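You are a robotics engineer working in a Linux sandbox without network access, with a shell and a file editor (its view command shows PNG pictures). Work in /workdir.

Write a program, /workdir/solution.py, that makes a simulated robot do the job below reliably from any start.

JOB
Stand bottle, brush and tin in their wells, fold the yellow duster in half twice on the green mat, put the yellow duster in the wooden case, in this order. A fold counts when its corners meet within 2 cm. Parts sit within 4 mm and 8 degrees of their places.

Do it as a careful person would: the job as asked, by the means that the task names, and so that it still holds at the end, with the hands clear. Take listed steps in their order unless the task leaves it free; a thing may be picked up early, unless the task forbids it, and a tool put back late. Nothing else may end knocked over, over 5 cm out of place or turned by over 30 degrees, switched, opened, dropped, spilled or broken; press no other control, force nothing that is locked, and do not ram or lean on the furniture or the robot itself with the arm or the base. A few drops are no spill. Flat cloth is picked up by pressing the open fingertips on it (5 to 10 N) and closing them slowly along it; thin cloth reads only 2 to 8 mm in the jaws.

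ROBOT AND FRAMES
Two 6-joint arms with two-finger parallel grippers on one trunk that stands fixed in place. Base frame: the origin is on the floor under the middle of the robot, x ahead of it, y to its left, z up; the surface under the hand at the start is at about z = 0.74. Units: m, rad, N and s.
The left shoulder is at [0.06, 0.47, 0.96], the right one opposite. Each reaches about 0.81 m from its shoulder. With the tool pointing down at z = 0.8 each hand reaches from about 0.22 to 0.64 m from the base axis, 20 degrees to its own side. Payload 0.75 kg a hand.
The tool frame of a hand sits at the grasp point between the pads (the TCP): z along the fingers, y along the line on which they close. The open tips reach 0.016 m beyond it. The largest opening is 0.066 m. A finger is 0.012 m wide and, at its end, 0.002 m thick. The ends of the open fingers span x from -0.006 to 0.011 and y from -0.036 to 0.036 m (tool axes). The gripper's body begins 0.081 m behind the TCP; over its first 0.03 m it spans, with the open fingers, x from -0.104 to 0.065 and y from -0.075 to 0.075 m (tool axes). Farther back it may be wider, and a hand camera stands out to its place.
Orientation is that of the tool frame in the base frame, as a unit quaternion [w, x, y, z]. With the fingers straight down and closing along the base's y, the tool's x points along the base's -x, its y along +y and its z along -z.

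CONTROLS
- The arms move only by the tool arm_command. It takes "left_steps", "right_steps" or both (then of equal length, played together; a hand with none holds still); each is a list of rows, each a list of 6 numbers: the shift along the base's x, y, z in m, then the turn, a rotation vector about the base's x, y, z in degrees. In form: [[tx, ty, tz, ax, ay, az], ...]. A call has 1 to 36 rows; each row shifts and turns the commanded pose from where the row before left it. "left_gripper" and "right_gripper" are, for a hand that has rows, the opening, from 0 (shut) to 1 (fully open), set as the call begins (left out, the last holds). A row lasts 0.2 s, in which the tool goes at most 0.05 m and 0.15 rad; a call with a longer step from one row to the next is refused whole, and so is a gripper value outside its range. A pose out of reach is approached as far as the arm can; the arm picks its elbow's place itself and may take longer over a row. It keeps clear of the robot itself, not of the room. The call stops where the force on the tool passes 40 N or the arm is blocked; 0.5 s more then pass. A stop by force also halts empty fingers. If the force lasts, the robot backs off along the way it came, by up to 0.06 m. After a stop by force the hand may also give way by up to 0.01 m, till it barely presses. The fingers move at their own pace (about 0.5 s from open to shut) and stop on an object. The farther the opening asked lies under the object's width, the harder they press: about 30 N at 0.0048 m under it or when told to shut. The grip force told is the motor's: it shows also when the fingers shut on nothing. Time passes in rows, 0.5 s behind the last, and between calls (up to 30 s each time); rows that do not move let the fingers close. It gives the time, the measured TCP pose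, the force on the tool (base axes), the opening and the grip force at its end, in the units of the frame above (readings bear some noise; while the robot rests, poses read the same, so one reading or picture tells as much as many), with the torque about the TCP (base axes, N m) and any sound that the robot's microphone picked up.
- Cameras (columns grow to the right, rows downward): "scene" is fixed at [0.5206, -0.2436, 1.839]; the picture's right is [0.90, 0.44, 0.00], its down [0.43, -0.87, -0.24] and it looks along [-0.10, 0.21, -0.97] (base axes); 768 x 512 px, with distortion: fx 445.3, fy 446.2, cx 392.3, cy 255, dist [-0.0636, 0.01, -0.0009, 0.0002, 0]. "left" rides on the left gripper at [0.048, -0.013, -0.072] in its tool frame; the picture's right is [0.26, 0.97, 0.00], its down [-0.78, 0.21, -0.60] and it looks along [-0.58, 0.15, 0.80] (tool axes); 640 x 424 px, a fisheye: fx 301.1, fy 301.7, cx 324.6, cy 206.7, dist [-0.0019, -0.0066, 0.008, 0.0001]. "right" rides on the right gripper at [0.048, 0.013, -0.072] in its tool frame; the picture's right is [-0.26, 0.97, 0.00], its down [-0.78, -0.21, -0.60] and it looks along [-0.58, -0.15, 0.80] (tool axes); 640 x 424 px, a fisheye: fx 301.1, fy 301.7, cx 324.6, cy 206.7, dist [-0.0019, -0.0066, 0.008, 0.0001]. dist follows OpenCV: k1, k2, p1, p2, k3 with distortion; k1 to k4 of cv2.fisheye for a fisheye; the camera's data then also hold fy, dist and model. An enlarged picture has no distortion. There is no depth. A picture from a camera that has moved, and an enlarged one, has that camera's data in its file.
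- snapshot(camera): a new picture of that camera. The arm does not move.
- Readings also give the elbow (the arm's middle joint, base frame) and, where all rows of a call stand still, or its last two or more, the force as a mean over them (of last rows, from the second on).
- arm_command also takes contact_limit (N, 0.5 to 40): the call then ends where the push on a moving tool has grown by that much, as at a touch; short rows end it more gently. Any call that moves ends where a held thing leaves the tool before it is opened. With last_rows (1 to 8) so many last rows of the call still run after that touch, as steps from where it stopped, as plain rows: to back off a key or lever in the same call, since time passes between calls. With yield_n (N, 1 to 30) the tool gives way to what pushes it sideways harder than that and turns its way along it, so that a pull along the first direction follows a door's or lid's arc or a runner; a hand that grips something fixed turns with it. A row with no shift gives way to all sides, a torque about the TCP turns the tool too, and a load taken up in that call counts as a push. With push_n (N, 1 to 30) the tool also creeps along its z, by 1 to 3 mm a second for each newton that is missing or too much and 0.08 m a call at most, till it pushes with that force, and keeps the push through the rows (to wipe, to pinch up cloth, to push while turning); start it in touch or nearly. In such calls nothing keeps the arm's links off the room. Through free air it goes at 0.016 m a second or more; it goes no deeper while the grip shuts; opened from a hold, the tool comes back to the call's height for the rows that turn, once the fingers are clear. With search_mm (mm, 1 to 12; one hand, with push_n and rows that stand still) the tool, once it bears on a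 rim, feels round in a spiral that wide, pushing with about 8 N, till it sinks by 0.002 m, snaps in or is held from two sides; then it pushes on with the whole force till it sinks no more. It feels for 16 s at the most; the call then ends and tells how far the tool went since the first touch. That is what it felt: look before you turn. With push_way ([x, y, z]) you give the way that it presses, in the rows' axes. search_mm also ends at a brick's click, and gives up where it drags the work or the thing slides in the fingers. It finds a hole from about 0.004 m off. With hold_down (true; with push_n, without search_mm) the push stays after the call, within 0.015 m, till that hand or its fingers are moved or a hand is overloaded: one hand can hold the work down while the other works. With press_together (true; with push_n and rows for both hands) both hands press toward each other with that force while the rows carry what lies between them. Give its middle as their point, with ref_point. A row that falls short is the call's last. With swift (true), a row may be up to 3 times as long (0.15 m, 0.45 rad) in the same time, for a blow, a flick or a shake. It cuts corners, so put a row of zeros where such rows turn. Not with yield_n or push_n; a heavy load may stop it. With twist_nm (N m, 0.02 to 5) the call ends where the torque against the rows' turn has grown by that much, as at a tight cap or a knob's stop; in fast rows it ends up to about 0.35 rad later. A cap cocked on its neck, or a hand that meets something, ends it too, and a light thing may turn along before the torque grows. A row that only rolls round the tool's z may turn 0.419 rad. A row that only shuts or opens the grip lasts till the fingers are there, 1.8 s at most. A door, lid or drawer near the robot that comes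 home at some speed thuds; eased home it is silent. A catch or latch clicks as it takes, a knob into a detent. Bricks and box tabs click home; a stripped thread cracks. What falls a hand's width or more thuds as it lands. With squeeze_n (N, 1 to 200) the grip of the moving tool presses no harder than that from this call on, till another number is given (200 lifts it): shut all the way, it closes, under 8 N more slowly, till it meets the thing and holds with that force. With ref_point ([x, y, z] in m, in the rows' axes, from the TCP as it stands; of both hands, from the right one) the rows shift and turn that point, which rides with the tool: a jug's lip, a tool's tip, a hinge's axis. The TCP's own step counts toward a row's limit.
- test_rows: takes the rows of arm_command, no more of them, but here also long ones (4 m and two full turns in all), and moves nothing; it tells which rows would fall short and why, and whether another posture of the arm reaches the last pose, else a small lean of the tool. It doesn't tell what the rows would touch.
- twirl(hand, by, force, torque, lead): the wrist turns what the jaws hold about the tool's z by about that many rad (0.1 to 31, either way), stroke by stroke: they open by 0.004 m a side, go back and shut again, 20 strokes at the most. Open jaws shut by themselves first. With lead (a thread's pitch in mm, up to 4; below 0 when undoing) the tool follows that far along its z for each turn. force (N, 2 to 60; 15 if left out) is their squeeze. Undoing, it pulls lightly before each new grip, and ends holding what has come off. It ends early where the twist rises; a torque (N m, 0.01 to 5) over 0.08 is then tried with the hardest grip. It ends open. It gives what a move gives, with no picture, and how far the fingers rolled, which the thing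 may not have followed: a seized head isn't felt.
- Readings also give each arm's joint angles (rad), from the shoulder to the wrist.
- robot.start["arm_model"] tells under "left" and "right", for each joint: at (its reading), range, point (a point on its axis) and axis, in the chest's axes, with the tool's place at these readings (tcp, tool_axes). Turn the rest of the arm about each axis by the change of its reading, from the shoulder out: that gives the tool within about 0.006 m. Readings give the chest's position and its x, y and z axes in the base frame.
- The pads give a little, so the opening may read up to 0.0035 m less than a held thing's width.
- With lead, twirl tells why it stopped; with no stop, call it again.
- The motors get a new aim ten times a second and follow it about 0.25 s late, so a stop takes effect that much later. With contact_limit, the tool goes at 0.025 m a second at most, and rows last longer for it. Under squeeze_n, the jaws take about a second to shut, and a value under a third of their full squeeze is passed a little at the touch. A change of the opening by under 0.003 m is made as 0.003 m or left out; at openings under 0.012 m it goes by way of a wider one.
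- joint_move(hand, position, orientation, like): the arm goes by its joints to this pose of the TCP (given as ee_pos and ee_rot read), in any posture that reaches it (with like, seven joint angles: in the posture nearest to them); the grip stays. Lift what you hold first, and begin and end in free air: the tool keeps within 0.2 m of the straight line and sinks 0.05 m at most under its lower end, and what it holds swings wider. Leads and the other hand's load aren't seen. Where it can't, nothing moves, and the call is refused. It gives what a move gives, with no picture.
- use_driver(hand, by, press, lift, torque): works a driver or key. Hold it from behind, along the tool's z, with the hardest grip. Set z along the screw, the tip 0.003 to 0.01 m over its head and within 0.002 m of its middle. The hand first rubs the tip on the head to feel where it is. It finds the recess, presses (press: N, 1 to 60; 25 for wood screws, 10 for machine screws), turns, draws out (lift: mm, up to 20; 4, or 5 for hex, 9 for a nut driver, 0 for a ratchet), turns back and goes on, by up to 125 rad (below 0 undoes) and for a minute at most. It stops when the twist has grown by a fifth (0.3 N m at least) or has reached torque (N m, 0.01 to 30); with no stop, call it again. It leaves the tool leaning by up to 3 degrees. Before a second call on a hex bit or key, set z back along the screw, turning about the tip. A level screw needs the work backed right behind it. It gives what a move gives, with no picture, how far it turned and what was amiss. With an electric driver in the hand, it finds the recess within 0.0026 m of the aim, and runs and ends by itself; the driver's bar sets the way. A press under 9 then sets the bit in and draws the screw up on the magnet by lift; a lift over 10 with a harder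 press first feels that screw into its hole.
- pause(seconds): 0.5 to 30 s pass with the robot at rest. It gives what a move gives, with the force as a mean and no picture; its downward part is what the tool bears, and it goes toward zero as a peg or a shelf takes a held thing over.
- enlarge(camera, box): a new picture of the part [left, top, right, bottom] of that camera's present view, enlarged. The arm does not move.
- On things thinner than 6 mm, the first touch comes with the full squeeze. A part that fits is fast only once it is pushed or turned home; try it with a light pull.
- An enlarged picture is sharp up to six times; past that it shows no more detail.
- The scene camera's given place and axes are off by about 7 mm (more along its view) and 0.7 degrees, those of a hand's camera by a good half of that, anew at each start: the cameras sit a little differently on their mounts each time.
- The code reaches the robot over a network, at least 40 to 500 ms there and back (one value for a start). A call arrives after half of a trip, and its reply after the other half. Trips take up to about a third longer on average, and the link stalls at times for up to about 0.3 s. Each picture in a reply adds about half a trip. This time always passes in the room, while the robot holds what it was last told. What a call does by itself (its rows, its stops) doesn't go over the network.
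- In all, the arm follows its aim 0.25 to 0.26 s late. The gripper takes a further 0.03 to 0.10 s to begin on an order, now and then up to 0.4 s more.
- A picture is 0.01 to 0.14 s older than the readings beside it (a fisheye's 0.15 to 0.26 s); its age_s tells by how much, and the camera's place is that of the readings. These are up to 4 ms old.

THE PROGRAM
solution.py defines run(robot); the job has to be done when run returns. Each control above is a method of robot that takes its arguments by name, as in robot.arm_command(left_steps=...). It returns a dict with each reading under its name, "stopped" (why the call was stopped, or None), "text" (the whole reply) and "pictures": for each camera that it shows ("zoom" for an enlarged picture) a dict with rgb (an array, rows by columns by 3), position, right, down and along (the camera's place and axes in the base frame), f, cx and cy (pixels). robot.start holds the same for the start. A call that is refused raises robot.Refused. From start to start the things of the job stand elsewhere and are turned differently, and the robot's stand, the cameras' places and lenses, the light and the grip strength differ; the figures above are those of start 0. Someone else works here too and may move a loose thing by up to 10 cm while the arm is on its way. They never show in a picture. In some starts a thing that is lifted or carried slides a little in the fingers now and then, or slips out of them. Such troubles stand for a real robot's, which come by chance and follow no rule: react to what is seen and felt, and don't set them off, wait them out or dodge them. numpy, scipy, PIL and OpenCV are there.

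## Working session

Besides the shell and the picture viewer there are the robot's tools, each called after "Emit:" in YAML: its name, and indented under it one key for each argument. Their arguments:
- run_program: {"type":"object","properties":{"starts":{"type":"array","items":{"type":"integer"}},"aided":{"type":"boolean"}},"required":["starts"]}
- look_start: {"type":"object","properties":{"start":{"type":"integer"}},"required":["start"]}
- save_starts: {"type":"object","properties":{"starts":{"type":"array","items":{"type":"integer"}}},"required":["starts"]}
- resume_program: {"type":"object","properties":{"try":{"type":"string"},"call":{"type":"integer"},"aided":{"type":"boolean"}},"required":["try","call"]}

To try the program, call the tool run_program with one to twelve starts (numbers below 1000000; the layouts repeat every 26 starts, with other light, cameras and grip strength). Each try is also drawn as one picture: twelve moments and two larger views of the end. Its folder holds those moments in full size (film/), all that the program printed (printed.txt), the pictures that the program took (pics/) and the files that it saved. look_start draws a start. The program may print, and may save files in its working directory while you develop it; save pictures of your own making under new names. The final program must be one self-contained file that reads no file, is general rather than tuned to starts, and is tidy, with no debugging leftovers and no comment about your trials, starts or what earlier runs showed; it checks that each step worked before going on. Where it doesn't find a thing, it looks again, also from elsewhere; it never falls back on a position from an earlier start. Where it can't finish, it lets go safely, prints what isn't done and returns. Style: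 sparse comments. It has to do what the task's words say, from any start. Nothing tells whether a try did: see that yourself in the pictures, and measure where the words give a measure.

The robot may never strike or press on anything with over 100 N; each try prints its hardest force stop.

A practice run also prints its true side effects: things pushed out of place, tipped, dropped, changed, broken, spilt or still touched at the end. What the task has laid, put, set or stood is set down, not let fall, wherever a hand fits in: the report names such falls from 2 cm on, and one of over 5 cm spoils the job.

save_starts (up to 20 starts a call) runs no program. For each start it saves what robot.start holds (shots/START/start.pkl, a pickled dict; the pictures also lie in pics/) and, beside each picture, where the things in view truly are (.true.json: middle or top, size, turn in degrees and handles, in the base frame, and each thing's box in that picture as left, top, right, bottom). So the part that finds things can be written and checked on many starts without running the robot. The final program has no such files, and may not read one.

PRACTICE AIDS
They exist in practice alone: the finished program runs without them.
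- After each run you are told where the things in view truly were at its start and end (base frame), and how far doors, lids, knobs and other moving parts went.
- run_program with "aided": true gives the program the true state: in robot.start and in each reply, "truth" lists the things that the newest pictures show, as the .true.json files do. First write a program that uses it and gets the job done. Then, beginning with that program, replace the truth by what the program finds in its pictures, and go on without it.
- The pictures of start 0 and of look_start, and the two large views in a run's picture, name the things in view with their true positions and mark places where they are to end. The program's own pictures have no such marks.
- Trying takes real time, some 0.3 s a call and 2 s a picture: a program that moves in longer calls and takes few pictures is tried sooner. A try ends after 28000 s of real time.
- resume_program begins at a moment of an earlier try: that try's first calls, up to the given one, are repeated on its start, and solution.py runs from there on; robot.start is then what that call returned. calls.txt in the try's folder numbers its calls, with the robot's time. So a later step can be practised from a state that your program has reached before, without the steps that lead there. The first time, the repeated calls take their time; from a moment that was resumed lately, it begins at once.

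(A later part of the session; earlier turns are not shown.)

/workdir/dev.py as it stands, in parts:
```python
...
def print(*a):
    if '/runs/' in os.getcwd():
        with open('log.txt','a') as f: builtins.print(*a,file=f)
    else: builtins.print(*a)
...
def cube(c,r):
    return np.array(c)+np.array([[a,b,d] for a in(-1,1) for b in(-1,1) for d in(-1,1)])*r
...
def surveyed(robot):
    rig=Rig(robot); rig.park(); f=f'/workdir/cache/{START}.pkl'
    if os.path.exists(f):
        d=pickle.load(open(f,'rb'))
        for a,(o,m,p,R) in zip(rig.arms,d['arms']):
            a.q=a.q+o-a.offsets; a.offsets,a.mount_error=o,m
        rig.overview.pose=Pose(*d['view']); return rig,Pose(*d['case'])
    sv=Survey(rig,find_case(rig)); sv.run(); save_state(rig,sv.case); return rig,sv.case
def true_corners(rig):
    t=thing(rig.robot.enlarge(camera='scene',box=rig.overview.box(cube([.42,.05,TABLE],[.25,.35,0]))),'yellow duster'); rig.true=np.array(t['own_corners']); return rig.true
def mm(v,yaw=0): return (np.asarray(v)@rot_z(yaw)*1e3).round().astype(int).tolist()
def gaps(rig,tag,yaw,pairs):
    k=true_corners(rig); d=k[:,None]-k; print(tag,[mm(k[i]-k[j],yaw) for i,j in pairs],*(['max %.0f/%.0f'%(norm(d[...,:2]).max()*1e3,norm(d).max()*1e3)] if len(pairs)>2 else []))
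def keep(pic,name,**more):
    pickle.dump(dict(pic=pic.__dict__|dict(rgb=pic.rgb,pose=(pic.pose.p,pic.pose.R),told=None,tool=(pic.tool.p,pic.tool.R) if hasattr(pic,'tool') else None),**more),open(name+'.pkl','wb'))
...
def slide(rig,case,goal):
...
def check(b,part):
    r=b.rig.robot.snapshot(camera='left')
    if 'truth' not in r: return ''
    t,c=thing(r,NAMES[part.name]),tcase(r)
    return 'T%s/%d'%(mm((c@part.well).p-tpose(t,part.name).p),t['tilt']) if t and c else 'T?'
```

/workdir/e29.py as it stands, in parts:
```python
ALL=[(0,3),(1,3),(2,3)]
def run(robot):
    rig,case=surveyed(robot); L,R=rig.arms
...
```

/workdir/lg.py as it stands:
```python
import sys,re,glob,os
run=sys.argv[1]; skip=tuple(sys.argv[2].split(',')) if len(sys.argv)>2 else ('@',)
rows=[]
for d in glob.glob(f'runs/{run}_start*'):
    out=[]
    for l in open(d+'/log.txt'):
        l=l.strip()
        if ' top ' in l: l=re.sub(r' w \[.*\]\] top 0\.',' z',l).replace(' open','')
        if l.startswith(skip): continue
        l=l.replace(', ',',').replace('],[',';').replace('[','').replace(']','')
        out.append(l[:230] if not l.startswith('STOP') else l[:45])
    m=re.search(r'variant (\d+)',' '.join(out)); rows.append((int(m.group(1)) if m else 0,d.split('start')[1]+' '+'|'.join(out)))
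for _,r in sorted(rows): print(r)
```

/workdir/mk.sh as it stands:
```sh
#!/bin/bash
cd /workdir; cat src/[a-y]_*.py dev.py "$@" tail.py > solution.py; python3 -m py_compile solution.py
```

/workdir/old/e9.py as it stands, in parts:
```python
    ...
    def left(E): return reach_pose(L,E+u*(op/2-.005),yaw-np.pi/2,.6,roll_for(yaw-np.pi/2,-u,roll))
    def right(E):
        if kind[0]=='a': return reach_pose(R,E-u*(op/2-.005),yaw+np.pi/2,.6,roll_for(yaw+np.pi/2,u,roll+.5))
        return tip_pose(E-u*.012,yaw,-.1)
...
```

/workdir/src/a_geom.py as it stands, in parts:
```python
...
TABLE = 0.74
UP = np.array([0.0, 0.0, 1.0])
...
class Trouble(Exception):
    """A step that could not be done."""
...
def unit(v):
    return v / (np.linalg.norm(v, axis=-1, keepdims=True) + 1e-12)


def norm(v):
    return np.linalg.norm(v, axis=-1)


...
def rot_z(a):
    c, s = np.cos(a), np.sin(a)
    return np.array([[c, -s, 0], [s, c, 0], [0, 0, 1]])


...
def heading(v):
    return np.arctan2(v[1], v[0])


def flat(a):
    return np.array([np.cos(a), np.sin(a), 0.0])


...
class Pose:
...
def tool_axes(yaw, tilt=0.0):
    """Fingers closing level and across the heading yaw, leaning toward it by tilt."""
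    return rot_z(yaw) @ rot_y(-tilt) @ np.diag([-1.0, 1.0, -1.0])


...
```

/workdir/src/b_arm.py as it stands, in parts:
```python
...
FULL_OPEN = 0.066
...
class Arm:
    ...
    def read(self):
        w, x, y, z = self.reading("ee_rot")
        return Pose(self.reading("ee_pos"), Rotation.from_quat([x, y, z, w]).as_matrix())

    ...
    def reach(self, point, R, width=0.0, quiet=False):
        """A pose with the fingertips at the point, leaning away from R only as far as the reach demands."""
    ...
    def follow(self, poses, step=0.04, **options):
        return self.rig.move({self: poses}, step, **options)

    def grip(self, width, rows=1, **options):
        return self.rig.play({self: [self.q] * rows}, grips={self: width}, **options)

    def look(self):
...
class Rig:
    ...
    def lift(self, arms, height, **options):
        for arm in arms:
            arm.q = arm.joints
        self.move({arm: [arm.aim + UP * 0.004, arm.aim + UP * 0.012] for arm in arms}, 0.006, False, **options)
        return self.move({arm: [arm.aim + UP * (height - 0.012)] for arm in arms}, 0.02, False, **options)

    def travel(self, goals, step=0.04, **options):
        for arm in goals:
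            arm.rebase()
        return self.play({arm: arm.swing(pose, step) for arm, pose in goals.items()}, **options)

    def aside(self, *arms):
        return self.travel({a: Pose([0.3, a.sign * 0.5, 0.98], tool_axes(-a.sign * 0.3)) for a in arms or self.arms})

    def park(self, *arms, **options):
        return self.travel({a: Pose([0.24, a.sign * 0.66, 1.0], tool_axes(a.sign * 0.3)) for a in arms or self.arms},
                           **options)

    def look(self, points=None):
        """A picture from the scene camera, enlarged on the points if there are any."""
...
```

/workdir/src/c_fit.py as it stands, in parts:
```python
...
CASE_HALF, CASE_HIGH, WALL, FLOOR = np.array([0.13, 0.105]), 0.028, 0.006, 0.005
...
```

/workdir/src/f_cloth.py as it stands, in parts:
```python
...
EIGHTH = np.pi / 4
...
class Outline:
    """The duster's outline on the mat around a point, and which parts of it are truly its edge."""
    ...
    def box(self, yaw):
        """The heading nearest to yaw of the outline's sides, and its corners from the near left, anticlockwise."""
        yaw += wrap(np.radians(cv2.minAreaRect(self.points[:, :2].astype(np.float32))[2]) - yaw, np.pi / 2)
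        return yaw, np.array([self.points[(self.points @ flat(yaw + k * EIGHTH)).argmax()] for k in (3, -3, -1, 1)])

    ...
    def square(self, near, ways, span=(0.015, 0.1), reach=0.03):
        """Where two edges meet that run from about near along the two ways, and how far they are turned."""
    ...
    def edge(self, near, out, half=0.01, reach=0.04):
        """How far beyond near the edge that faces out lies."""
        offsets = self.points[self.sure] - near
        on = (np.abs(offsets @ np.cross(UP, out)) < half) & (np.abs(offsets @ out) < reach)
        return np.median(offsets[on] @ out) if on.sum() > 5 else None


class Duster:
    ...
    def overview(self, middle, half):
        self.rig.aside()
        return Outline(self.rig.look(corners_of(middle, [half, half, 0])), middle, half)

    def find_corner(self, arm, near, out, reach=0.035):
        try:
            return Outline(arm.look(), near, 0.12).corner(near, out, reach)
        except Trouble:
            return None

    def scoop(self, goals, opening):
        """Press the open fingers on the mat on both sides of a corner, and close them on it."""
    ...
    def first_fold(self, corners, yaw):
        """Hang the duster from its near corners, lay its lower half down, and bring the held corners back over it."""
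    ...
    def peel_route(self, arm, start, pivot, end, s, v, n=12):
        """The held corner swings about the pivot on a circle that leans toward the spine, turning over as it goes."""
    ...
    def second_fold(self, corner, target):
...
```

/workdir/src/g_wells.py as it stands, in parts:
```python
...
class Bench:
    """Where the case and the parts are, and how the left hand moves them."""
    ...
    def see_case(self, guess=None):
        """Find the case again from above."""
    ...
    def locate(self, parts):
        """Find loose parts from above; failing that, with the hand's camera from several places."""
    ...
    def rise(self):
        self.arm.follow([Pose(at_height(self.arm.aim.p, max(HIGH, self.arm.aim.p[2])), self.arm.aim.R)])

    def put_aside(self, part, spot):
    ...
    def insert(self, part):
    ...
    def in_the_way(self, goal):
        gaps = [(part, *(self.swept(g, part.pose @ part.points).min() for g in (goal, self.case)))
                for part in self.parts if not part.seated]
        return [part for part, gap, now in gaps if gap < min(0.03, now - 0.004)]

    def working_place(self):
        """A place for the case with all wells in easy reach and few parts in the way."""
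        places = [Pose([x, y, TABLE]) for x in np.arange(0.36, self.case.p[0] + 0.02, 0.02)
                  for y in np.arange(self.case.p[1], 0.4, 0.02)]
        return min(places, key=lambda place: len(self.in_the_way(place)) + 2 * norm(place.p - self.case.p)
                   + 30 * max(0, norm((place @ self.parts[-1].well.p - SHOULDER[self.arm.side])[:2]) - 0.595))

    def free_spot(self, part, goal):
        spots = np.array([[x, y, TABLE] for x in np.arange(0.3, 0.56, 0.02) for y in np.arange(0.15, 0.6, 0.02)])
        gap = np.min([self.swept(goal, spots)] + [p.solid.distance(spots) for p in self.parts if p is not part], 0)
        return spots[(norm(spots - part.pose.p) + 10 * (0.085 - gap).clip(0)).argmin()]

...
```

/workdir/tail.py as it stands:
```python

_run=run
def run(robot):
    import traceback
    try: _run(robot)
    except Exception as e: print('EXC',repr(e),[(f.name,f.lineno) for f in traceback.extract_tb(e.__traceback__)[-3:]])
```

```bash
cd /workdir; cat src/f_cloth.py; ls runs/034_start2 | head -5; grep -rl "def second_fold" old runs/03*/ 2>/dev/null | head; cat old/cm.py | head -40
```

```text
# ---------------------------------------------------------------- the duster

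EIGHTH = np.pi / 4


def clear_of_table(pose, gap=0.012):
    return pose + UP * max(0.0, TABLE + gap - (pose @ HAND_BODY)[:, 2].min())


def opened(mask, size):
    return cv2.morphologyEx(mask.astype(np.uint8), cv2.MORPH_OPEN, np.ones((size, size))) > 0


def grown(mask, size):
    return cv2.dilate(mask.astype(np.uint8), cv2.getStructuringElement(cv2.MORPH_ELLIPSE, (size, size))) > 0


class Outline:
    """The duster's outline on the mat around a point, and which parts of it are truly its edge."""

    def __init__(self, pic, middle, half, z=0.002):
        view = TopView(pic, middle - half, middle + half, TABLE + z, 0.001)
        red, warm, light = sample(tones(cv2.GaussianBlur(pic.rgb, (0, 0), 1)), view.pixels).transpose(2, 0, 1)
        open_view = view.seen & (sample(pic.hidden, view.pixels) == 0)
        green = open_view & (red < -0.08) & (warm > -0.05) & (light > 3.7)
        if green.sum() < 200:
            raise Trouble("the mat is not in sight")
        red, warm, light = (t - np.median(t[green]) for t in (red, warm, light))
        lit = view.seen & (light > np.where(open_view, -0.7, -0.15))
        not_mat = lit & (red > 0.06) & (red + warm + 0.6 * light.clip(0) > 0.3)
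        yellow = opened(not_mat & (warm > 1.2 * red - 0.2), 3)
        cloth = opened(yellow | (not_mat & (light > 0.3) & grown(yellow, 13)), 3)
        cloth |= ~grown(~grown(cloth, 15), 15) & (red > 0.06)
        labels = cv2.connectedComponents(cloth.astype(np.uint8))[1]
        worth = np.bincount(labels.ravel(), (warm.clip(0.05, 0.5) * cloth).ravel())
        if worth.max() < 20:
            raise Trouble("the duster is not in sight")
        self.view, self.mask = view, (labels == worth.argmax()).astype(np.uint8)
        self.area = self.mask.sum() * view.cell ** 2
        rim = max(cv2.findContours(self.mask, cv2.RETR_EXTERNAL, cv2.CHAIN_APPROX_NONE)[0], key=len)[:, 0]
        mat = view.seen & (red < 0.1) & (np.abs(warm) < 0.25) & (light > np.where(open_view, -1.0, -0.5))
        other = opened(~mat & ~cloth, 3) | ~view.seen
        other[[0, -1]] = other[:, [0, -1]] = True
        self.sure = ~grown(other, 7)[rim[:, 1], rim[:, 0]]
        self.points = np.c_[view.low + rim[:, ::-1] * view.cell, np.full(len(rim), TABLE)]

    def box(self, yaw):
        """The heading nearest to yaw of the outline's sides, and its corners from the near left, anticlockwise."""
        yaw += wrap(np.radians(cv2.minAreaRect(self.points[:, :2].astype(np.float32))[2]) - yaw, np.pi / 2)
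        return yaw, np.array([self.points[(self.points @ flat(yaw + k * EIGHTH)).argmax()] for k in (3, -3, -1, 1)])

    def corner(self, near, out, reach=0.035):
        offsets = self.points - near
        i = np.where(norm(offsets) < reach, offsets @ out, -1).argmax()
        return self.points[i] + out * 0.001 if self.sure[i] and norm(offsets[i]) < reach - 0.003 else None

    def square(self, near, ways, span=(0.015, 0.1), reach=0.03):
        """Where two edges meet that run from about near along the two ways, and how far they are turned."""
        points = self.points[self.sure]
        corner, turn = near, 0.0
        for width in (reach, 0.012, 0.006, 0.004):
            a, b = (rot_z(turn) @ way for way in ways)
            rows, gaps = [], []
            for k, (along, across) in enumerate([(a, b), (b, a)]):
                run, off = (points - corner) @ along, (points - corner) @ across
                on = (run > span[0]) & (run < span[1]) & (np.abs(off) < width)
                if on.sum() < 12:
                    return None, 0.0
                on &= np.abs(off - np.median(off[on])) < 0.008
                lever = run[on] * (np.cross(UP, along) @ across)
                rows.append(np.c_[np.tile(np.eye(2)[k], (on.sum(), 1)), lever])
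                gaps.append(off[on])
            x = np.linalg.lstsq(np.vstack(rows + [[0, 0, 0.05]]), np.concatenate(gaps + [[0]]), rcond=None)[0]
            corner, turn = corner + x[0] * b + x[1] * a, turn + x[2]
        return corner, turn

    def edge(self, near, out, half=0.01, reach=0.04):
        """How far beyond near the edge that faces out lies."""
        offsets = self.points[self.sure] - near
        on = (np.abs(offsets @ np.cross(UP, out)) < half) & (np.abs(offsets @ out) < reach)
        return np.median(offsets[on] @ out) if on.sum() > 5 else None


class Duster:
    DEPTH = 0.022
    SLACK, WIDE = 0.008, 0.004
    HEM, YAW = np.array([0.378, -0.075, TABLE]), EIGHTH

    def __init__(self, rig):
        self.rig = rig

    def overview(self, middle, half):
        self.rig.aside()
        return Outline(self.rig.look(corners_of(middle, [half, half, 0])), middle, half)

    def find_corner(self, arm, near, out, reach=0.035):
        try:
            return Outline(arm.look(), near, 0.12).corner(near, out, reach)
        except Trouble:
            return None

    def scoop(self, goals, opening):
        """Press the open fingers on the mat on both sides of a corner, and close them on it."""
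        rig = self.rig
        rig.land(goals, 0.003, {arm: opening for arm in goals})
        for _ in range(3):
            rig.nudge({arm: np.zeros(3) for arm in goals}, 7, 0, grips={arm: 0 for arm in goals}, squeeze_n=30)
            if max(arm.width for arm in goals) < 0.012:
                break
        for arm in goals:
            arm.resync()
        print('scoop', ['%.0f:%.1f' % ((a.tip[2] - TABLE) * 1e3, a.width * 1e3) for a in goals])  #dev
        return all(0.0008 < arm.width < 0.012 for arm in goals)

    def holding(self, arm, corner, yaw, back=0.0):
        """The pose of a hand that holds its corner of the hem, with the duster lying toward yaw."""
        inward = yaw - arm.sign * EIGHTH
        return arm.reach(corner + flat(inward) * self.DEPTH, tool_axes(inward, 0.14 - back))

    def carry_hem(self, span, route, step=0.03, back=0.0, **options):
        routes = {arm: [self.holding(arm, middle + flat(yaw + np.pi / 2) * arm.sign * span / 2, yaw, back)
                        for middle, yaw in route] for arm in self.rig.arms}
        if self.rig.move(routes, step, holding=True, **options) or min(arm.width for arm in routes) < 0.0003:
            raise Trouble("the duster slipped out of a hand")

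    def take_hem(self, corners, yaw):
        rig = self.rig
        corners = dict(zip(rig.arms, corners))
        rig.travel({arm: self.holding(arm, k, yaw) + UP * 0.045 for arm, k in corners.items()},
                   grips={arm: FULL_OPEN for arm in corners}, rest=1)
        todo = rig.arms
        for _ in range(3):
            for arm in todo:
                seen = self.find_corner(arm, corners[arm], -flat(yaw - arm.sign * EIGHTH), 0.07)
                if seen is None:
                    raise Trouble("a corner of the duster is not where it was seen")
                corners[arm] = seen
            self.scoop({arm: self.holding(arm, corners[arm], yaw) for arm in todo}, FULL_OPEN)
            todo = [arm for arm in todo if not 0.0008 < arm.width < 0.008]
            if not todo:
                return corners[rig.left], corners[rig.right]
            rig.lift(todo, 0.045, grips={arm: FULL_OPEN for arm in todo}, rest=1)
        raise Trouble("the duster's corners could not be picked up")

    def first_fold(self, corners, yaw):
        """Hang the duster from its near corners, lay its lower half down, and bring the held corners back over it."""
        rig = self.rig
        drop = norm(corners[2:].mean(0) - corners[:2].mean(0)) - 0.7 * self.DEPTH
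        a, b = self.take_hem(corners[:2], yaw)
        middle, span = (a + b) / 2, norm(a - b) - self.SLACK
        hem, u = self.HEM, flat(self.YAW)
        print('span', round(norm(a - b) * 1e3), round(norm(rig.left.tip - rig.right.tip) * 1e3))  #dev
        self.carry_hem(span, [(middle + UP * 0.025, yaw)], 0.008, free=False)
        print(round(norm(rig.left.tip - rig.right.tip) * 1e3))  #dev
        self.carry_hem(span, [(middle + drop * (0.25 * flat(yaw) + 0.6 * UP), yaw),
                              ((middle + hem) / 2 + drop * 0.15 * flat(yaw) + UP * (drop + 0.025), (yaw + self.YAW) / 2),
                              (hem - u * 0.04 + UP * (drop + 0.025), self.YAW)], rest=5)
        self.carry_hem(span, [(hem + u * ahead + UP * high, self.YAW) for ahead, high in
                              [(-0.015, drop - 0.005), (0.05, drop - 0.04), (0.09, drop - 0.05), (0.55 * drop, 0.46 * drop)]], 0.02)
        middle, yaw = hem + u * 0.046, self.YAW
        self.carry_hem(span, [(middle + u * 0.09 + UP * 0.09, yaw)], 0.015)
        for ahead in (0.025, 0.005, 0.05):
            self.carry_hem(span, [(middle + u * ahead + UP * 0.05, yaw)], 0.015, back=0.3, rest=1)
            below = {arm: self.find_corner(arm, middle + np.cross(UP, u) * arm.sign * span / 2,
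                                           -flat(yaw - arm.sign * EIGHTH), 0.07) for arm in rig.arms}
            if all(k is not None for k in below.values()):
                break
        k = true_corners(rig); print('below', [None if v is None else mm(v - k[i], yaw) for v, i in zip(below.values(), (3, 2))], 'prior', mm(k[3] - middle, yaw), mm(k[2] - middle, yaw))  #dev
        if any(k is None for k in below.values()):
            raise Trouble("the duster's lower corners are not in sight")
        middle, across = (below[rig.left] + below[rig.right]) / 2, unit(below[rig.left] - below[rig.right])
        yaw = heading(across) - np.pi / 2
        goals = {arm: k + across * arm.sign * self.WIDE for arm, k in below.items()}
        self.carry_hem(span, [(middle + flat(yaw) * 0.01 + UP * 0.035, yaw), (middle + UP * 0.018, yaw)], 0.012)
        rig.settle({arm: self.holding(arm, k + UP * 0.014, yaw) for arm, k in goals.items()})
        rig.move({arm: [self.holding(arm, k + UP * 0.006, yaw)] for arm, k in goals.items()}, 0.006)
        print('tips', [mm(a.tip - k, yaw) for a, k in below.items()], [a.width for a in below]); gaps(rig, 'h1', yaw, [(0, 3), (1, 2)])  #dev
        rig.play({arm: [arm.q] * 4 for arm in goals}, grips={arm: 0.02 for arm in goals})
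        rig.move({arm: [arm.aim - flat(yaw - arm.sign * EIGHTH) * 0.004 + UP * 0.02, arm.aim + UP * 0.06] for arm in goals},
                 0.01, False)
        return below, yaw

    def peel_route(self, arm, start, pivot, end, s, v, n=12):
        """The held corner swings about the pivot on a circle that leans toward the spine, turning over as it goes."""
        first, last = Pose(start, tool_axes(heading(s + v), 0.75)), Pose(start, tool_axes(heading(s - v), -0.8))
        side = v * np.cos(0.58) + UP * np.sin(0.58)
        angles = [np.arctan2((p - pivot) @ v, (pivot - p) @ s) for p in (start, end)]

        def circle(t):
            angle = np.interp(t, [0, 1], angles)
            return pivot + 0.107 * (side * np.sin(angle) - s * np.cos(angle))

        route = []
        for t in np.linspace(0, 1, n + 1)[1:]:
            point = circle(t) + (start - circle(0)) * max(0, 1 - 3 * t) + (end - circle(1)) * max(0, 3 * t - 2)
            point = point + s * 0.025 * np.sin(min(2 * t, 1) * np.pi)
            route.append(clear_of_table(arm.reach(point, first.toward(last, min(1, 1.15 * t)).R)))
        return route

    def second_fold(self, corner, target):
        rig, arm = self.rig, self.rig.right
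        s = unit(target - corner)
        v = np.cross(UP, s)
        inward = unit(s + v)
        axes = tool_axes(heading(inward), 0.75)
        rig.travel({arm: arm.reach(corner + inward * 0.018, tool_axes(heading(inward), 0.2)) + UP * 0.05},
                   grips={arm: FULL_OPEN}, rest=1)
        corner = self.find_corner(arm, corner, -inward)
        if corner is None:
            raise Trouble("a corner of the duster is not where it was seen")
        point = corner + inward * 0.018
        arm.follow([arm.reach(point, axes) + UP * 0.04])
        if not self.scoop({arm: arm.reach(point, axes, FULL_OPEN)}, FULL_OPEN):
            raise Trouble("the duster's corners could not be picked up")
        arm.follow([arm.reach(point + UP * 0.012, axes)], 0.008, free=False)
        pivot = (corner + target) / 2
        route = self.peel_route(arm, point + UP * 0.012, pivot, target - s * 0.046 + v * 0.022 + UP * 0.018, s, v)
        for i in range(0, len(route), 3):
            arm.follow(route[i:i + 3], 0.015, rest=1)
        watcher = rig.left
        rig.travel({watcher: watcher.reach(pivot + v * 0.03 - s * 0.015 + UP * 0.14, tool_axes(heading(s), 0.1))},
                   grips={watcher: FULL_OPEN}, rest=1)
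        target = servo(self, arm, watcher, target, s, v)  #dev
        arm.grip(0.009, 6)
        at, out = arm.aim, unit(s - v)
        arm.follow([at + out * 0.03, at + out * 0.05 + UP * 0.02, at + out * 0.06 + UP * 0.06], 0.008)
        return target, s, v
calls.txt
film
film.png
log.txt
pics
runs/035_start10/solution.py
runs/035_start13/solution.py
runs/035_start2/solution.py
runs/035_start22/solution.py
runs/035_start28/solution.py
runs/035_start29/solution.py
runs/035_start3/solution.py
runs/035_start34/solution.py
runs/035_start36/solution.py
runs/035_start39/solution.py
def tip_points(R,width=0):
    return np.array([[x,s*width/2,.016] for x in (-.0015,.0085) for s in (-1,1)])@R.T
def on_tips(p,R,width=0):
    t=tip_points(R,width); return Pose(p-np.r_[t.mean(0)[:2],t[:,2].min()],R)
def touch_point(a,width=None):
    P=a.pose; t=tip_points(P.R,a.width if width is None else width); return P.p+np.r_[t.mean(0)[:2],t[:,2].min()]
def nudge(rig,gaps,n=2,rest=1,grips=None,**kw):
    gaps={a:np.r_[g,np.zeros(6-len(g))] for a,g in gaps.items()}
    n=max(n,int(max(max(norm(g[:3])/.04,norm(g[3:])/.12) for g in gaps.values()))+1)
    rows={a.side+'_steps':[list(map(float,np.r_[g[:3],np.degrees(g[3:])]/n))]*n+[[0]*6]*rest for a,g in gaps.items()}
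    kw.update({a.side+'_gripper':float(np.clip(w/FULL_OPEN,0,1)) for a,w in (grips or {}).items()})
    rig.state=rig.robot.arm_command(**rows,**kw)
    for a,g in gaps.items(): a.command=a.command.nudged(g); a.q=inverse(a.side,a.aim.nudged(g))
    if rig.state['stopped']:
        print('STOP',rig.state['stopped'][:70])
        for a in gaps: a.resync()
    return rig.state['stopped']
def land(rig,goals,depth,grips=None):
    for a in goals: a.rebase()
    both(rig,{a:[P+UP*.035,P+UP*.014] for a,P in goals.items()},grips=grips)
    for a in goals: a.rebase()
    both(rig,{a:[P+UP*.012,P+UP*.004] for a,P in goals.items()},.004)
    for a in goals: a.rebase()
    f0={a:a.reading('force')[2] for a in goals}
    nudge(rig,{a:a.pose.gap(P-UP*depth) for a,P in goals.items()},3,2)
    return [round(a.reading('force')[2]-f0[a]) for a in goals]
def lift_off(rig,arms,z=.05):
    for a in arms: a.q=a.joints
    both(rig,{a:[a.aim+UP*.004,a.aim+UP*.012] for a in arms},.004); both(rig,{a:[a.aim+UP*z] for a in arms},.02)
def press_drag(rig,goals,moves,depth):
    F=land(rig,goals,depth,{a:0 for a in goals}); end={a:a.pose.p+moves[a] for a in goals}; z=[round((touch_point(a)[2]-TABLE)*1e3,1) for a in goals]; n=0
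    for n in range(5):
        left={a:(end[a]-a.pose.p)*[1,1,0] for a in goals}
        if max(map(norm,left.values()))<.0015: break
        nudge(rig,left,3,1)
    print('pd F',F,'z',z,n,[round(norm((end[a]-a.pose.p)[:2])*1e3) for a in goals])
def gaps(rig,tag,s,pairs):
    truth(rig,rig.left,''); errs(rig,tag,heading(s),pairs)
def aside(rig,*arms):
    for _ in range(3):
```

```bash
cd /workdir; sed -n '/^class Duster/,/^import os/p' runs/034_start2/solution.py > /tmp/a; sed -n '/^class Duster/,$p' src/f_cloth.py > /tmp/b; diff /tmp/a /tmp/b; sed -n '/^def servo/,$p' runs/034_start2/solution.py | grep -A16 "^def run" | head -18; python3 lg.py 034 | cut -c1-700 | head -6
```

```text
0a1,144
> class Duster:
>     DEPTH = 0.022
>     SLACK, WIDE = 0.008, 0.004
>     HEM, YAW = np.array([0.378, -0.075, TABLE]), EIGHTH
> 
>     def __init__(self, rig):
>         self.rig = rig
> 
>     def overview(self, middle, half):
>         self.rig.aside()
>         return Outline(self.rig.look(corners_of(middle, [half, half, 0])), middle, half)
> 
>     def find_corner(self, arm, near, out, reach=0.035):
>         try:
>             return Outline(arm.look(), near, 0.12).corner(near, out, reach)
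>         except Trouble:
>             return None
> 
>     def scoop(self, goals, opening):
>         """Press the open fingers on the mat on both sides of a corner, and close them on it."""
>         rig = self.rig
>         rig.land(goals, 0.003, {arm: opening for arm in goals})
>         for _ in range(3):
>             rig.nudge({arm: np.zeros(3) for arm in goals}, 7, 0, grips={arm: 0 for arm in goals}, squeeze_n=30)
>             if max(arm.width for arm in goals) < 0.012:
>                 break
>         for arm in goals:
>             arm.resync()
>         print('scoop', ['%.0f:%.1f' % ((a.tip[2] - TABLE) * 1e3, a.width * 1e3) for a in goals])  #dev
>         return all(0.0008 < arm.width < 0.012 for arm in goals)
> 
>     def holding(self, arm, corner, yaw, back=0.0):
>         """The pose of a hand that holds its corner of the hem, with the duster lying toward yaw."""
>         inward = yaw - arm.sign * EIGHTH
>         return arm.reach(corner + flat(inward) * self.DEPTH, tool_axes(inward, 0.14 - back))
> 
>     def carry_hem(self, span, route, step=0.03, back=0.0, **options):
>         routes = {arm: [self.holding(arm, middle + flat(yaw + np.pi / 2) * arm.sign * span / 2, yaw, back)
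>                         for middle, yaw in route] for arm in self.rig.arms}
>         if self.rig.move(routes, step, holding=True, **options) or min(arm.width for arm in routes) < 0.0003:
>             raise Trouble("the duster slipped out of a hand")
> 
>     def take_hem(self, corners, yaw):
>         rig = self.rig
>         corners = dict(zip(rig.arms, corners))
>         rig.travel({arm: self.holding(arm, k, yaw) + UP * 0.045 for arm, k in corners.items()},
>                    grips={arm: FULL_OPEN for arm in corners}, rest=1)
>         todo = rig.arms
>         for _ in range(3):
>             for arm in todo:
>                 seen = self.find_corner(arm, corners[arm], -flat(yaw - arm.sign * EIGHTH), 0.07)
>                 if seen is None:
>                     raise Trouble("a corner of the duster is not where it was seen")
>                 corners[arm] = seen
>             self.scoop({arm: self.holding(arm, corners[arm], yaw) for arm in todo}, FULL_OPEN)
>             todo = [arm for arm in todo if not 0.0008 < arm.width < 0.008]
>             if not todo:
>                 return corners[rig.left], corners[rig.right]
>             rig.lift(todo, 0.045, grips={arm: FULL_OPEN for arm in todo}, rest=1)
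>         raise Trouble("the duster's corners could not be picked up")
> 
>     def first_fold(self, corners, yaw):
>         """Hang the duster from its near corners, lay its lower half down, and bring the held corners back over it."""
>         rig = self.rig
>         drop = norm(corners[2:].mean(0) - corners[:2].mean(0)) - 0.7 * self.DEPTH
>         a, b = self.take_hem(corners[:2], yaw)
>         middle, span = (a + b) / 2, norm(a - b) - self.SLACK
>         hem, u = self.HEM, flat(self.YAW)
>         print('span', round(norm(a - b) * 1e3), round(norm(rig.left.tip - rig.right.tip) * 1e3))  #dev
>         self.carry_hem(span, [(middle + UP * 0.025, yaw)], 0.008, free=False)
>         print(round(norm(rig.left.tip - rig.right.tip) * 1e3))  #dev
>         self.carry_hem(span, [(middle + drop * (0.25 * flat(yaw) + 0.6 * UP), yaw),
>                               ((middle + hem) / 2 + drop * 0.15 * flat(yaw) + UP * (drop + 0.025), (yaw + self.YAW) / 2),
>                               (hem - u * 0.04 + UP * (drop + 0.025), self.YAW)], rest=5)
>         self.carry_hem(span, [(hem + u * ahead + UP * high, self.YAW) for ahead, high in
>                               [(-0.015, drop - 0.005), (0.05, drop - 0.04), (0.09, drop - 0.05), (0.55 * drop, 0.46 * drop)]], 0.02)
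>         middle, yaw = hem + u * 0.046, self.YAW
>         self.carry_hem(span, [(middle + u * 0.09 + UP * 0.09, yaw)], 0.015)
>         for ahead in (0.025, 0.005, 0.05):
>             self.carry_hem(span, [(middle + u * ahead + UP * 0.05, yaw)], 0.015, back=0.3, rest=1)
>             below = {arm: self.find_corner(arm, middle + np.cross(UP, u) * arm.sign * span / 2,
>                                            -flat(yaw - arm.sign * EIGHTH), 0.07) for arm in rig.arms}
>             if all(k is not None for k in below.values()):
>                 break
>         k = true_corners(rig); print('below', [None if v is None else mm(v - k[i], yaw) for v, i in zip(below.values(), (3, 2))], 'prior', mm(k[3] - middle, yaw), mm(k[2] - middle, yaw))  #dev
>         if any(k is None for k in below.values()):
>             raise Trouble("the duster's lower corners are not in sight")
>         middle, across = (below[rig.left] + below[rig.right]) / 2, unit(below[rig.left] - below[rig.right])
>         yaw = heading(across) - np.pi / 2
>         goals = {arm: k + across * arm.sign * self.WIDE for arm, k in below.items()}
>         self.carry_hem(span, [(middle + flat(yaw) * 0.01 + UP * 0.035, yaw), (middle + UP * 0.018, yaw)], 0.012)
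>         rig.settle({arm: self.holding(arm, k + UP * 0.014, yaw) for arm, k in goals.items()})
>         rig.move({arm: [self.holding(arm, k + UP * 0.006, yaw)] for arm, k in goals.items()}, 0.006)
>         print('tips', [mm(a.tip - k, yaw) for a, k in below.items()], [a.width for a in below]); gaps(rig, 'h1', yaw, [(0, 3), (1, 2)])  #dev
>         rig.play({arm: [arm.q] * 4 for arm in goals}, grips={arm: 0.02 for arm in goals})
>         rig.move({arm: [arm.aim - flat(yaw - arm.sign * EIGHTH) * 0.004 + UP * 0.02, arm.aim + UP * 0.06] for arm in goals},
>                  0.01, False)
>         return below, yaw
> 
>     def peel_route(self, arm, start, pivot, end, s, v, n=12):
>         """The held corner swings about the pivot on a circle that leans toward the spine, turning over as it goes."""
>         first, last = Pose(start, tool_axes(heading(s + v), 0.75)), Pose(start, tool_axes(heading(s - v), -0.8))
>         side = v * np.cos(0.58) + UP * np.sin(0.58)
>         angles = [np.arctan2((p - pivot) @ v, (pivot - p) @ s) for p in (start, end)]
> 
>         def circle(t):
>             angle = np.interp(t, [0, 1], angles)
>             return pivot + 0.107 * (side * np.sin(angle) - s * np.cos(angle))
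> 
>         route = []
>         for t in np.linspace(0, 1, n + 1)[1:]:
>             point = circle(t) + (start - circle(0)) * max(0, 1 - 3 * t) + (end - circle(1)) * max(0, 3 * t - 2)
>             point = point + s * 0.025 * np.sin(min(2 * t, 1) * np.pi)
>             route.append(clear_of_table(arm.reach(point, first.toward(last, min(1, 1.15 * t)).R)))
>         return route
> 
>     def second_fold(self, corner, target):
>         rig, arm = self.rig, self.rig.right
>         s = unit(target - corner)
>         v = np.cross(UP, s)
>         inward = unit(s + v)
>         axes = tool_axes(heading(inward), 0.75)
>         rig.travel({arm: arm.reach(corner + inward * 0.018, tool_axes(heading(inward), 0.2)) + UP * 0.05},
>                    grips={arm: FULL_OPEN}, rest=1)
>         corner = self.find_corner(arm, corner, -inward)
>         if corner is None:
>             raise Trouble("a corner of the duster is not where it was seen")
>         point = corner + inward * 0.018
>         arm.follow([arm.reach(point, axes) + UP * 0.04])
>         if not self.scoop({arm: arm.reach(point, axes, FULL_OPEN)}, FULL_OPEN):
>             raise Trouble("the duster's corners could not be picked up")
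>         arm.follow([arm.reach(point + UP * 0.012, axes)], 0.008, free=False)
>         pivot = (corner + target) / 2
>         route = self.peel_route(arm, point + UP * 0.012, pivot, target - s * 0.046 + v * 0.022 + UP * 0.018, s, v)
>         for i in range(0, len(route), 3):
>             arm.follow(route[i:i + 3], 0.015, rest=1)
>         watcher = rig.left
>         rig.travel({watcher: watcher.reach(pivot + v * 0.03 - s * 0.015 + UP * 0.14, tool_axes(heading(s), 0.1))},
>                    grips={watcher: FULL_OPEN}, rest=1)
>         target = servo(self, arm, watcher, target, s, v)  #dev
>         arm.grip(0.009, 6)
>         at, out = arm.aim, unit(s - v)
>         arm.follow([at + out * 0.03, at + out * 0.05 + UP * 0.02, at + out * 0.06 + UP * 0.06], 0.008)
>         return target, s, v
2 variant 0 20 0.009 0.02|w 0.0017,0.0015|w 0.0015,0.0015|FOLD1 z76 0.54 AD 8 BC 7 max 289|e1 -1,-6,4;7,1,1|a -6,1,4;1,-7,1|scoop F 2 z2.7 0.0023|held -1,6,2;-26,-28,37;-21,-24,35|slot -1,6,2;-16,-24,36;-15,-24,33|FOLD2 z778 0.27 AD 6 BC 10 max 28|e2 -1,6,2;-16,4,23;-13,-4,18|D -17.  13.   0.
8 variant 1 35 0.009 0.02|w 0.0017,0.0017|w 0.0017,0.0017|FOLD1 z757 0.54 AD 11 BC 12 max 293|e1 10,3,3;4,12,3|a 3,-10,3;12,-3,3|scoop F 0 z-0.6 0.0027|held 5,-2,2;-27,-37,40;-14,-29,39|slot 6,-1,2;-24,-34,36;-9,-28,36|FOLD2 z767 0.28 AD 4 BC 13 max 15|e2 4,0,0;10,2,11;11,-8,4|D -13.   6.   0.
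10 variant 2 50 0.009 0.02|w 0.0016,0.0019|w 0.0016,0.0016|FOLD1 z758 0.53 AD 4 BC 9 max 290|e1 -2,-2,3;5,8,1|a -2,2,3;8,-5,1|STOP stopped in row 1 (left hand): the force |scoop F 4 z3.4 0.0032|held 0,4,3;-20,-26,45;-28,-28,52|slot 0,4,2;-19,-22,35;-22,-19,50|FOLD2 z776 0.26 AD 5 BC 7 max 35|e2 0,4,2;5,-10,31;0,-6,34|D -14.   7.   0.
3 variant 3 20 0.022 0.02|w 0.0017,0.002|w 0.0017,0.002|FOLD1 z758 0.54 AD 12 BC 15 max 289|e1 5,-9,6;14,3,2|a -9,-5,6;3,-14,2|scoop F 4 z0.4 0.0026|held -4,-4,7;-4,-43,47;-2,-49,59|slot -5,-4,7;6,-38,45;-55,-33,21|FOLD2 z781 0.25 AD 9 BC 74 max 74|e2 -4,-4,7;18,-38,39;-53,-30,19|D -36.  23.   0.
13 variant 4 35 0.022 0.02|w 0.0015,0.0017|w 0.0015,0.0017|FOLD1 z758 0.53 AD 7 BC 10 max 292|e1 7,1,2;1,9,3|a 2,-7,2;9,0,3|scoop F 3 z1.7 0.0027|held 5,1,1;-28,-32,39;-20,-29,44|slot 5,1,1;-19,-17,35;-19,-17,40|FOLD2 z776 0.27 AD 6 BC 10 max 25|e2 6,2,1;0,1,20;-7,-6,21|D -11.   5.   0.
22 variant 5 50 0.022 0.02|w 0.0013,0.0022|w 0.0013,0.0022|FOLD1 z756 0.54 AD 8 BC 17 max 290|e1 7,1,4;10,12,7|a 1,-7,4;12,-9,7|STOP stopped in row 1 (left hand): the force |scoop F 4 z4.2 0.0032|held 4,-3,4;-7,-37,40;-3,-43,54|slot 4,-3,3;0,-32,40;1,-53,54|FOLD2 z773 0.25 AD 5 BC 57 max 57|e2 4,-3,2;12,-5,19;-44,-11,25|D -23.  12.   0.
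```

```bash
cd /workdir; for r in 035 036 037 038; do echo $r $(ls -d runs/${r}_* | wc -l) $(grep -h "HEM, YAW" runs/${r}_start*/solution.py | sort -u); done; sed -n '/^class Duster/,/^import os/p' runs/035_start2/solution.py > /tmp/a; diff /tmp/a /tmp/b | grep '^<' | head -70; python3 lg.py 035 span,below,tips,scoop,STOP,variant,h1 | cut -c1-400
```

```text
035 12 HEM, YAW = np.array([0.378, -0.06, TABLE]), EIGHTH
036 12 HEM, YAW = np.array([0.378, -0.06, TABLE]), EIGHTH
037 12 HEM, YAW = np.array([0.378, -0.075, TABLE]), EIGHTH
038 12 HEM, YAW = np.array([0.378, -0.075, TABLE]), EIGHTH
<     HEM, YAW = np.array([0.378, -0.06, TABLE]), EIGHTH
<         return Outline(arm.look(), near, 0.12).corner(near, out, reach)
<         print('scoop', [(round((a.tip[2] - TABLE) * 1e3, 1), a.width) for a in goals])  #dev
<     def carry_hem(self, span, route, step=0.03, **options):
<         routes = {arm: [self.holding(arm, middle + flat(yaw + np.pi / 2) * arm.sign * span / 2, yaw)
<         if self.rig.move(routes, step, holding=True, **options) or min(arm.width for arm in routes) < 0.0008:
<                 seen = self.find_corner(arm, corners[arm], -flat(yaw - arm.sign * EIGHTH), 0.045)
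<         middle, span = (a + b) / 2, norm(a - b) - 0.008
<         middle, yaw = hem + u * 0.04, self.YAW
<         self.carry_hem(span, [(middle + u * 0.09 + UP * 0.09, yaw), (middle + u * 0.05 + UP * 0.06, yaw)], 0.015, rest=1)
<         below = {arm: middle + flat(yaw + np.pi / 2) * arm.sign * span / 2 for arm in rig.arms}
<         below = {arm: self.find_corner(arm, k, -flat(yaw - arm.sign * EIGHTH), 0.06) for arm, k in below.items()}
<         goals = {arm: k + across * arm.sign * 0.004 for arm, k in below.items()}
<         self.carry_hem(span, [(middle + flat(yaw) * 0.025 + UP * 0.04, yaw), (middle + UP * 0.018, yaw)], 0.012)
<         arm.follow([on_tips(point, axes) + UP * 0.04])
<         self.scoop({arm: on_tips(point, axes, FULL_OPEN)}, FULL_OPEN)
<         arm.follow([on_tips(point + UP * 0.012, axes)], 0.008, free=False)
<         rig.travel({watcher: watcher.reach(pivot + v * 0.05 - s * 0.02 + UP * 0.13, tool_axes(heading(s), 0.1))},
<         servo(self, arm, watcher, target, s, v)  #dev
<         return pivot + (v + s) * 0.062, s, v
< import os, builtins
10 
13 
2 
22 
28 
29 
3 
34 
36 
39 
48 
8 
```

```bash
cd /workdir; cp src/f_cloth.py old/f_cloth_mirrored.py; python3 - <<'E'
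s=open('src/f_cloth.py').read()
s=s.replace("""    SLACK, WIDE = 0.008, 0.004
    HEM, YAW = np.array([0.378, -0.075, TABLE]), EIGHTH
""","""    SLACK, WIDE = 0.032, -0.003
    HEM, YAW = np.array([0.378, 0.06, TABLE]), -EIGHTH
    FOLD, SIDE = 0.135, 0.018
""")
s=s.replace("        print('span', round(norm(a - b) * 1e3), round(norm(rig.left.tip - rig.right.tip) * 1e3))  #dev\n","")
s=s.replace("        print(round(norm(rig.left.tip - rig.right.tip) * 1e3))  #dev\n","")
s=s.replace(", 'prior', mm(k[3] - middle, yaw), mm(k[2] - middle, yaw))",")")
s=s.replace("print('tips', [mm(a.tip - k, yaw) for a, k in below.items()], [a.width for a in below]); gaps","gaps")
a=s.index('    def second_fold(')
s=s[:a]+'''    def second_fold(self, corner, target):
        rig, arm, watcher = self.rig, self.rig.left, self.rig.right
        s = unit(target - corner)
        v = np.cross(s, UP)
        inward, out = unit(s + v), unit(s - v)
        axes = tool_axes(heading(inward), 0.75)
        rig.travel({arm: arm.reach(corner + inward * 0.018, tool_axes(heading(inward), 0.2)) + UP * 0.05},
                   grips={arm: FULL_OPEN}, rest=1)
        corner = self.find_corner(arm, corner, -inward)
        if corner is None:
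            raise Trouble("a corner of the duster is not where it was seen")
        point = corner + inward * 0.018
        arm.follow([arm.reach(point, axes) + UP * 0.04])
        if not self.scoop({arm: arm.reach(point, axes, FULL_OPEN)}, FULL_OPEN):
            raise Trouble("the duster's corners could not be picked up")
        arm.follow([arm.reach(point + UP * 0.012, axes)], 0.008, free=False)
        pivot = (corner + target) / 2
        route = self.peel_route(arm, point + UP * 0.012, pivot, target - s * 0.046 + v * 0.022 + UP * 0.018, s, v)
        for i in range(0, len(route), 3):
            arm.follow(route[i:i + 3], 0.015, rest=1)
        rig.travel({watcher: watcher.reach(pivot + v * 0.03 - s * 0.015 + UP * 0.14, tool_axes(heading(s), 0.1))},
                   grips={watcher: FULL_OPEN}, rest=1)
        for step in range(4):
            pic = watcher.look()
            outline = Outline(pic, target + (v - s) * 0.06, 0.16)
            if step == 0:
                seen = outline.square(target, (-s, v))[0]
                target = target if seen is None else seen
                k = true_corners(rig); print('G', seen is not None, mm(target - k[3], heading(s))[:2], mm(k[0] - k[3], heading(s))[:2])  #dev
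            spare = outline.edge(target - s * self.FOLD + v * 0.025, -s)
            side = self.SIDE - (arm.tip - target) @ v
            keep(pic, f'w{step}', true=rig.true, s=s, v=v, target=target, tip=arm.tip)  #dev
            if spare is None or step == 3 or (abs(spare) < 0.0015 and abs(side) < 0.003):
                break
            arm.follow([arm.aim + s * np.clip(1.5 * spare, -0.006, 0.025) + v * side], 0.005, rest=1)
        print('servo', step, spare and round(spare * 1e3), mm(arm.tip - target, heading(s))); gaps(rig, 'held', heading(s), ALL)  #dev
        arm.grip(0.009, 6)
        at = arm.aim
        arm.follow([at + out * 0.03, at + out * 0.05 + UP * 0.02, at + out * 0.06 + UP * 0.06], 0.008)
        keep(watcher.look(), 'w5', true=rig.true)  #dev
        rig.aside(watcher)
        return target, s, v

    def pat(self, corner, out):
        """Press the turned-up tips down."""
        arm, axes = self.rig.left, tool_axes(heading(out) - np.pi / 2, 0.1)
        self.rig.travel({arm: arm.reach(corner - out * 0.03 + UP * 0.08, axes)}, grips={arm: 0})
        for inside in (0.03, 0.012):
            pose = arm.reach(corner - out * inside, axes)
            arm.follow([pose + UP * 0.045, pose + UP * 0.005, pose + UP * 0.045], 0.01)

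    def stow(self, corner, out, case):
        """Take all four corners and draw the duster over the wall into the case."""
        rig, arm, depth = self.rig, self.rig.left, 0.028
        axes = tool_axes(heading(out), 0.1)
        rig.travel({arm: arm.reach(corner - out * depth, axes) + UP * 0.05}, grips={arm: FULL_OPEN}, rest=1)
        seen = self.find_corner(arm, corner, out)
        point = (corner if seen is None else seen) - out * depth
        self.scoop({arm: arm.reach(point, axes, FULL_OPEN)}, FULL_OPEN)
        rig.lift([arm], 0.03)
        gaps(rig, 'up', 0, ALL)  #dev
        way, middle = flat(case.yaw + EIGHTH), case @ [-0.029, 0, FLOOR]
        route = [(middle + way * ahead + UP * high) for ahead, high in
                 [(-0.2, 0.05), (-0.08, 0.06), (0.02, 0.055), (0.075, 0.03), (0.078, 0.008)]]
        arm.follow([arm.reach(p, tool_axes(heading(way), 0.1)) for p in route], 0.015, rest=1)
        gaps(rig, 'in', 0, ALL)  #dev
        arm.grip(0.03, 4)
        arm.follow([arm.aim + UP * 0.02, arm.aim + UP * 0.1], 0.01)
'''
open('src/f_cloth.py','w').write(s)
s=open('dev.py').read()
s=s.replace("cube([.42,.05,TABLE],[.25,.35,0])","cube(getattr(rig,'where',[.42,.05,TABLE]),[.25,.35,0])")
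s+="ALL=[(0,3),(1,3),(2,3)]\n"
open('dev.py','w').write(s)
E
cat > p3.py <<'E'
def run(robot):
    rig,case=surveyed(robot); b=Bench(rig,case); b.see_case(); b.locate(b.parts); home=b.case
    goal=b.working_place()
    def retry(f,p):
        for _ in range(3):
            try: return f()
            except Slipped as e:
                print('SLIPPED',check(b,p)); b.arm.grip(.066,2); b.rise(); b.locate([p])
    for p in b.in_the_way(goal): retry(lambda:b.put_aside(p,b.free_spot(p,goal)),p)
    b.slide(goal)
    for p in b.parts: retry(lambda:b.insert(p),p)
    print('PARTS')
    b.slide(Pose([.5,.53,TABLE],rot_z(EIGHTH)))
    d=Duster(rig); L,R=rig.arms
    yaw,k=d.overview(np.array([.5,-.17,TABLE]),.33).box(0)
    below,yaw=d.first_fold(k,yaw); gaps(rig,'e1',yaw,[(0,3),(1,2)])
    yaw,k=d.overview((below[L]+below[R])/2+flat(yaw)*.06,.22).box(yaw)
    G,s,v=d.second_fold(k[1],k[0]); m=G+(v-s)*.062; gaps(rig,'e2',heading(s),ALL)
    d.pat(G,unit(s-v)); o=d.overview(m,.11); gaps(rig,'pat',heading(s),ALL)
    yaw,k=o.box(heading(s)); rig.where=[.45,.3,TABLE]
    d.stow(k[3],unit(k[3]-k[1]),b.case); rig.park(); gaps(rig,'CASE',0,ALL); keep(rig.look(cube(b.case.p,[.17,.17,0])),'case')
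    b.slide(home); gaps(rig,'HOME',0,ALL)
E
./mk.sh p3.py
cat > lg.py <<'E'
import sys,re,glob,os
run=sys.argv[1]; skip=tuple(sys.argv[2].split(',')) if len(sys.argv)>2 and sys.argv[2] else ('@',); after=sys.argv[3] if len(sys.argv)>3 else None
for d in sorted(glob.glob(f'runs/{run}_start*'),key=lambda d:int(d.split('start')[1])):
    out=[]; L=[l.strip() for l in open(d+'/log.txt')]
    if after: L=L[L.index(after)+1:] if after in L else L[-3:]
    for l in L:
        if l.startswith(skip): continue
        l=l.replace(', ',',').replace('],[',';').replace('[','').replace(']','').replace("'",'')
        out.append(l[:230] if not l.startswith('STOP') else l[:45])
    print(d.split('start')[1]+' '+'|'.join(out))
E
```

```text
(no output)
```

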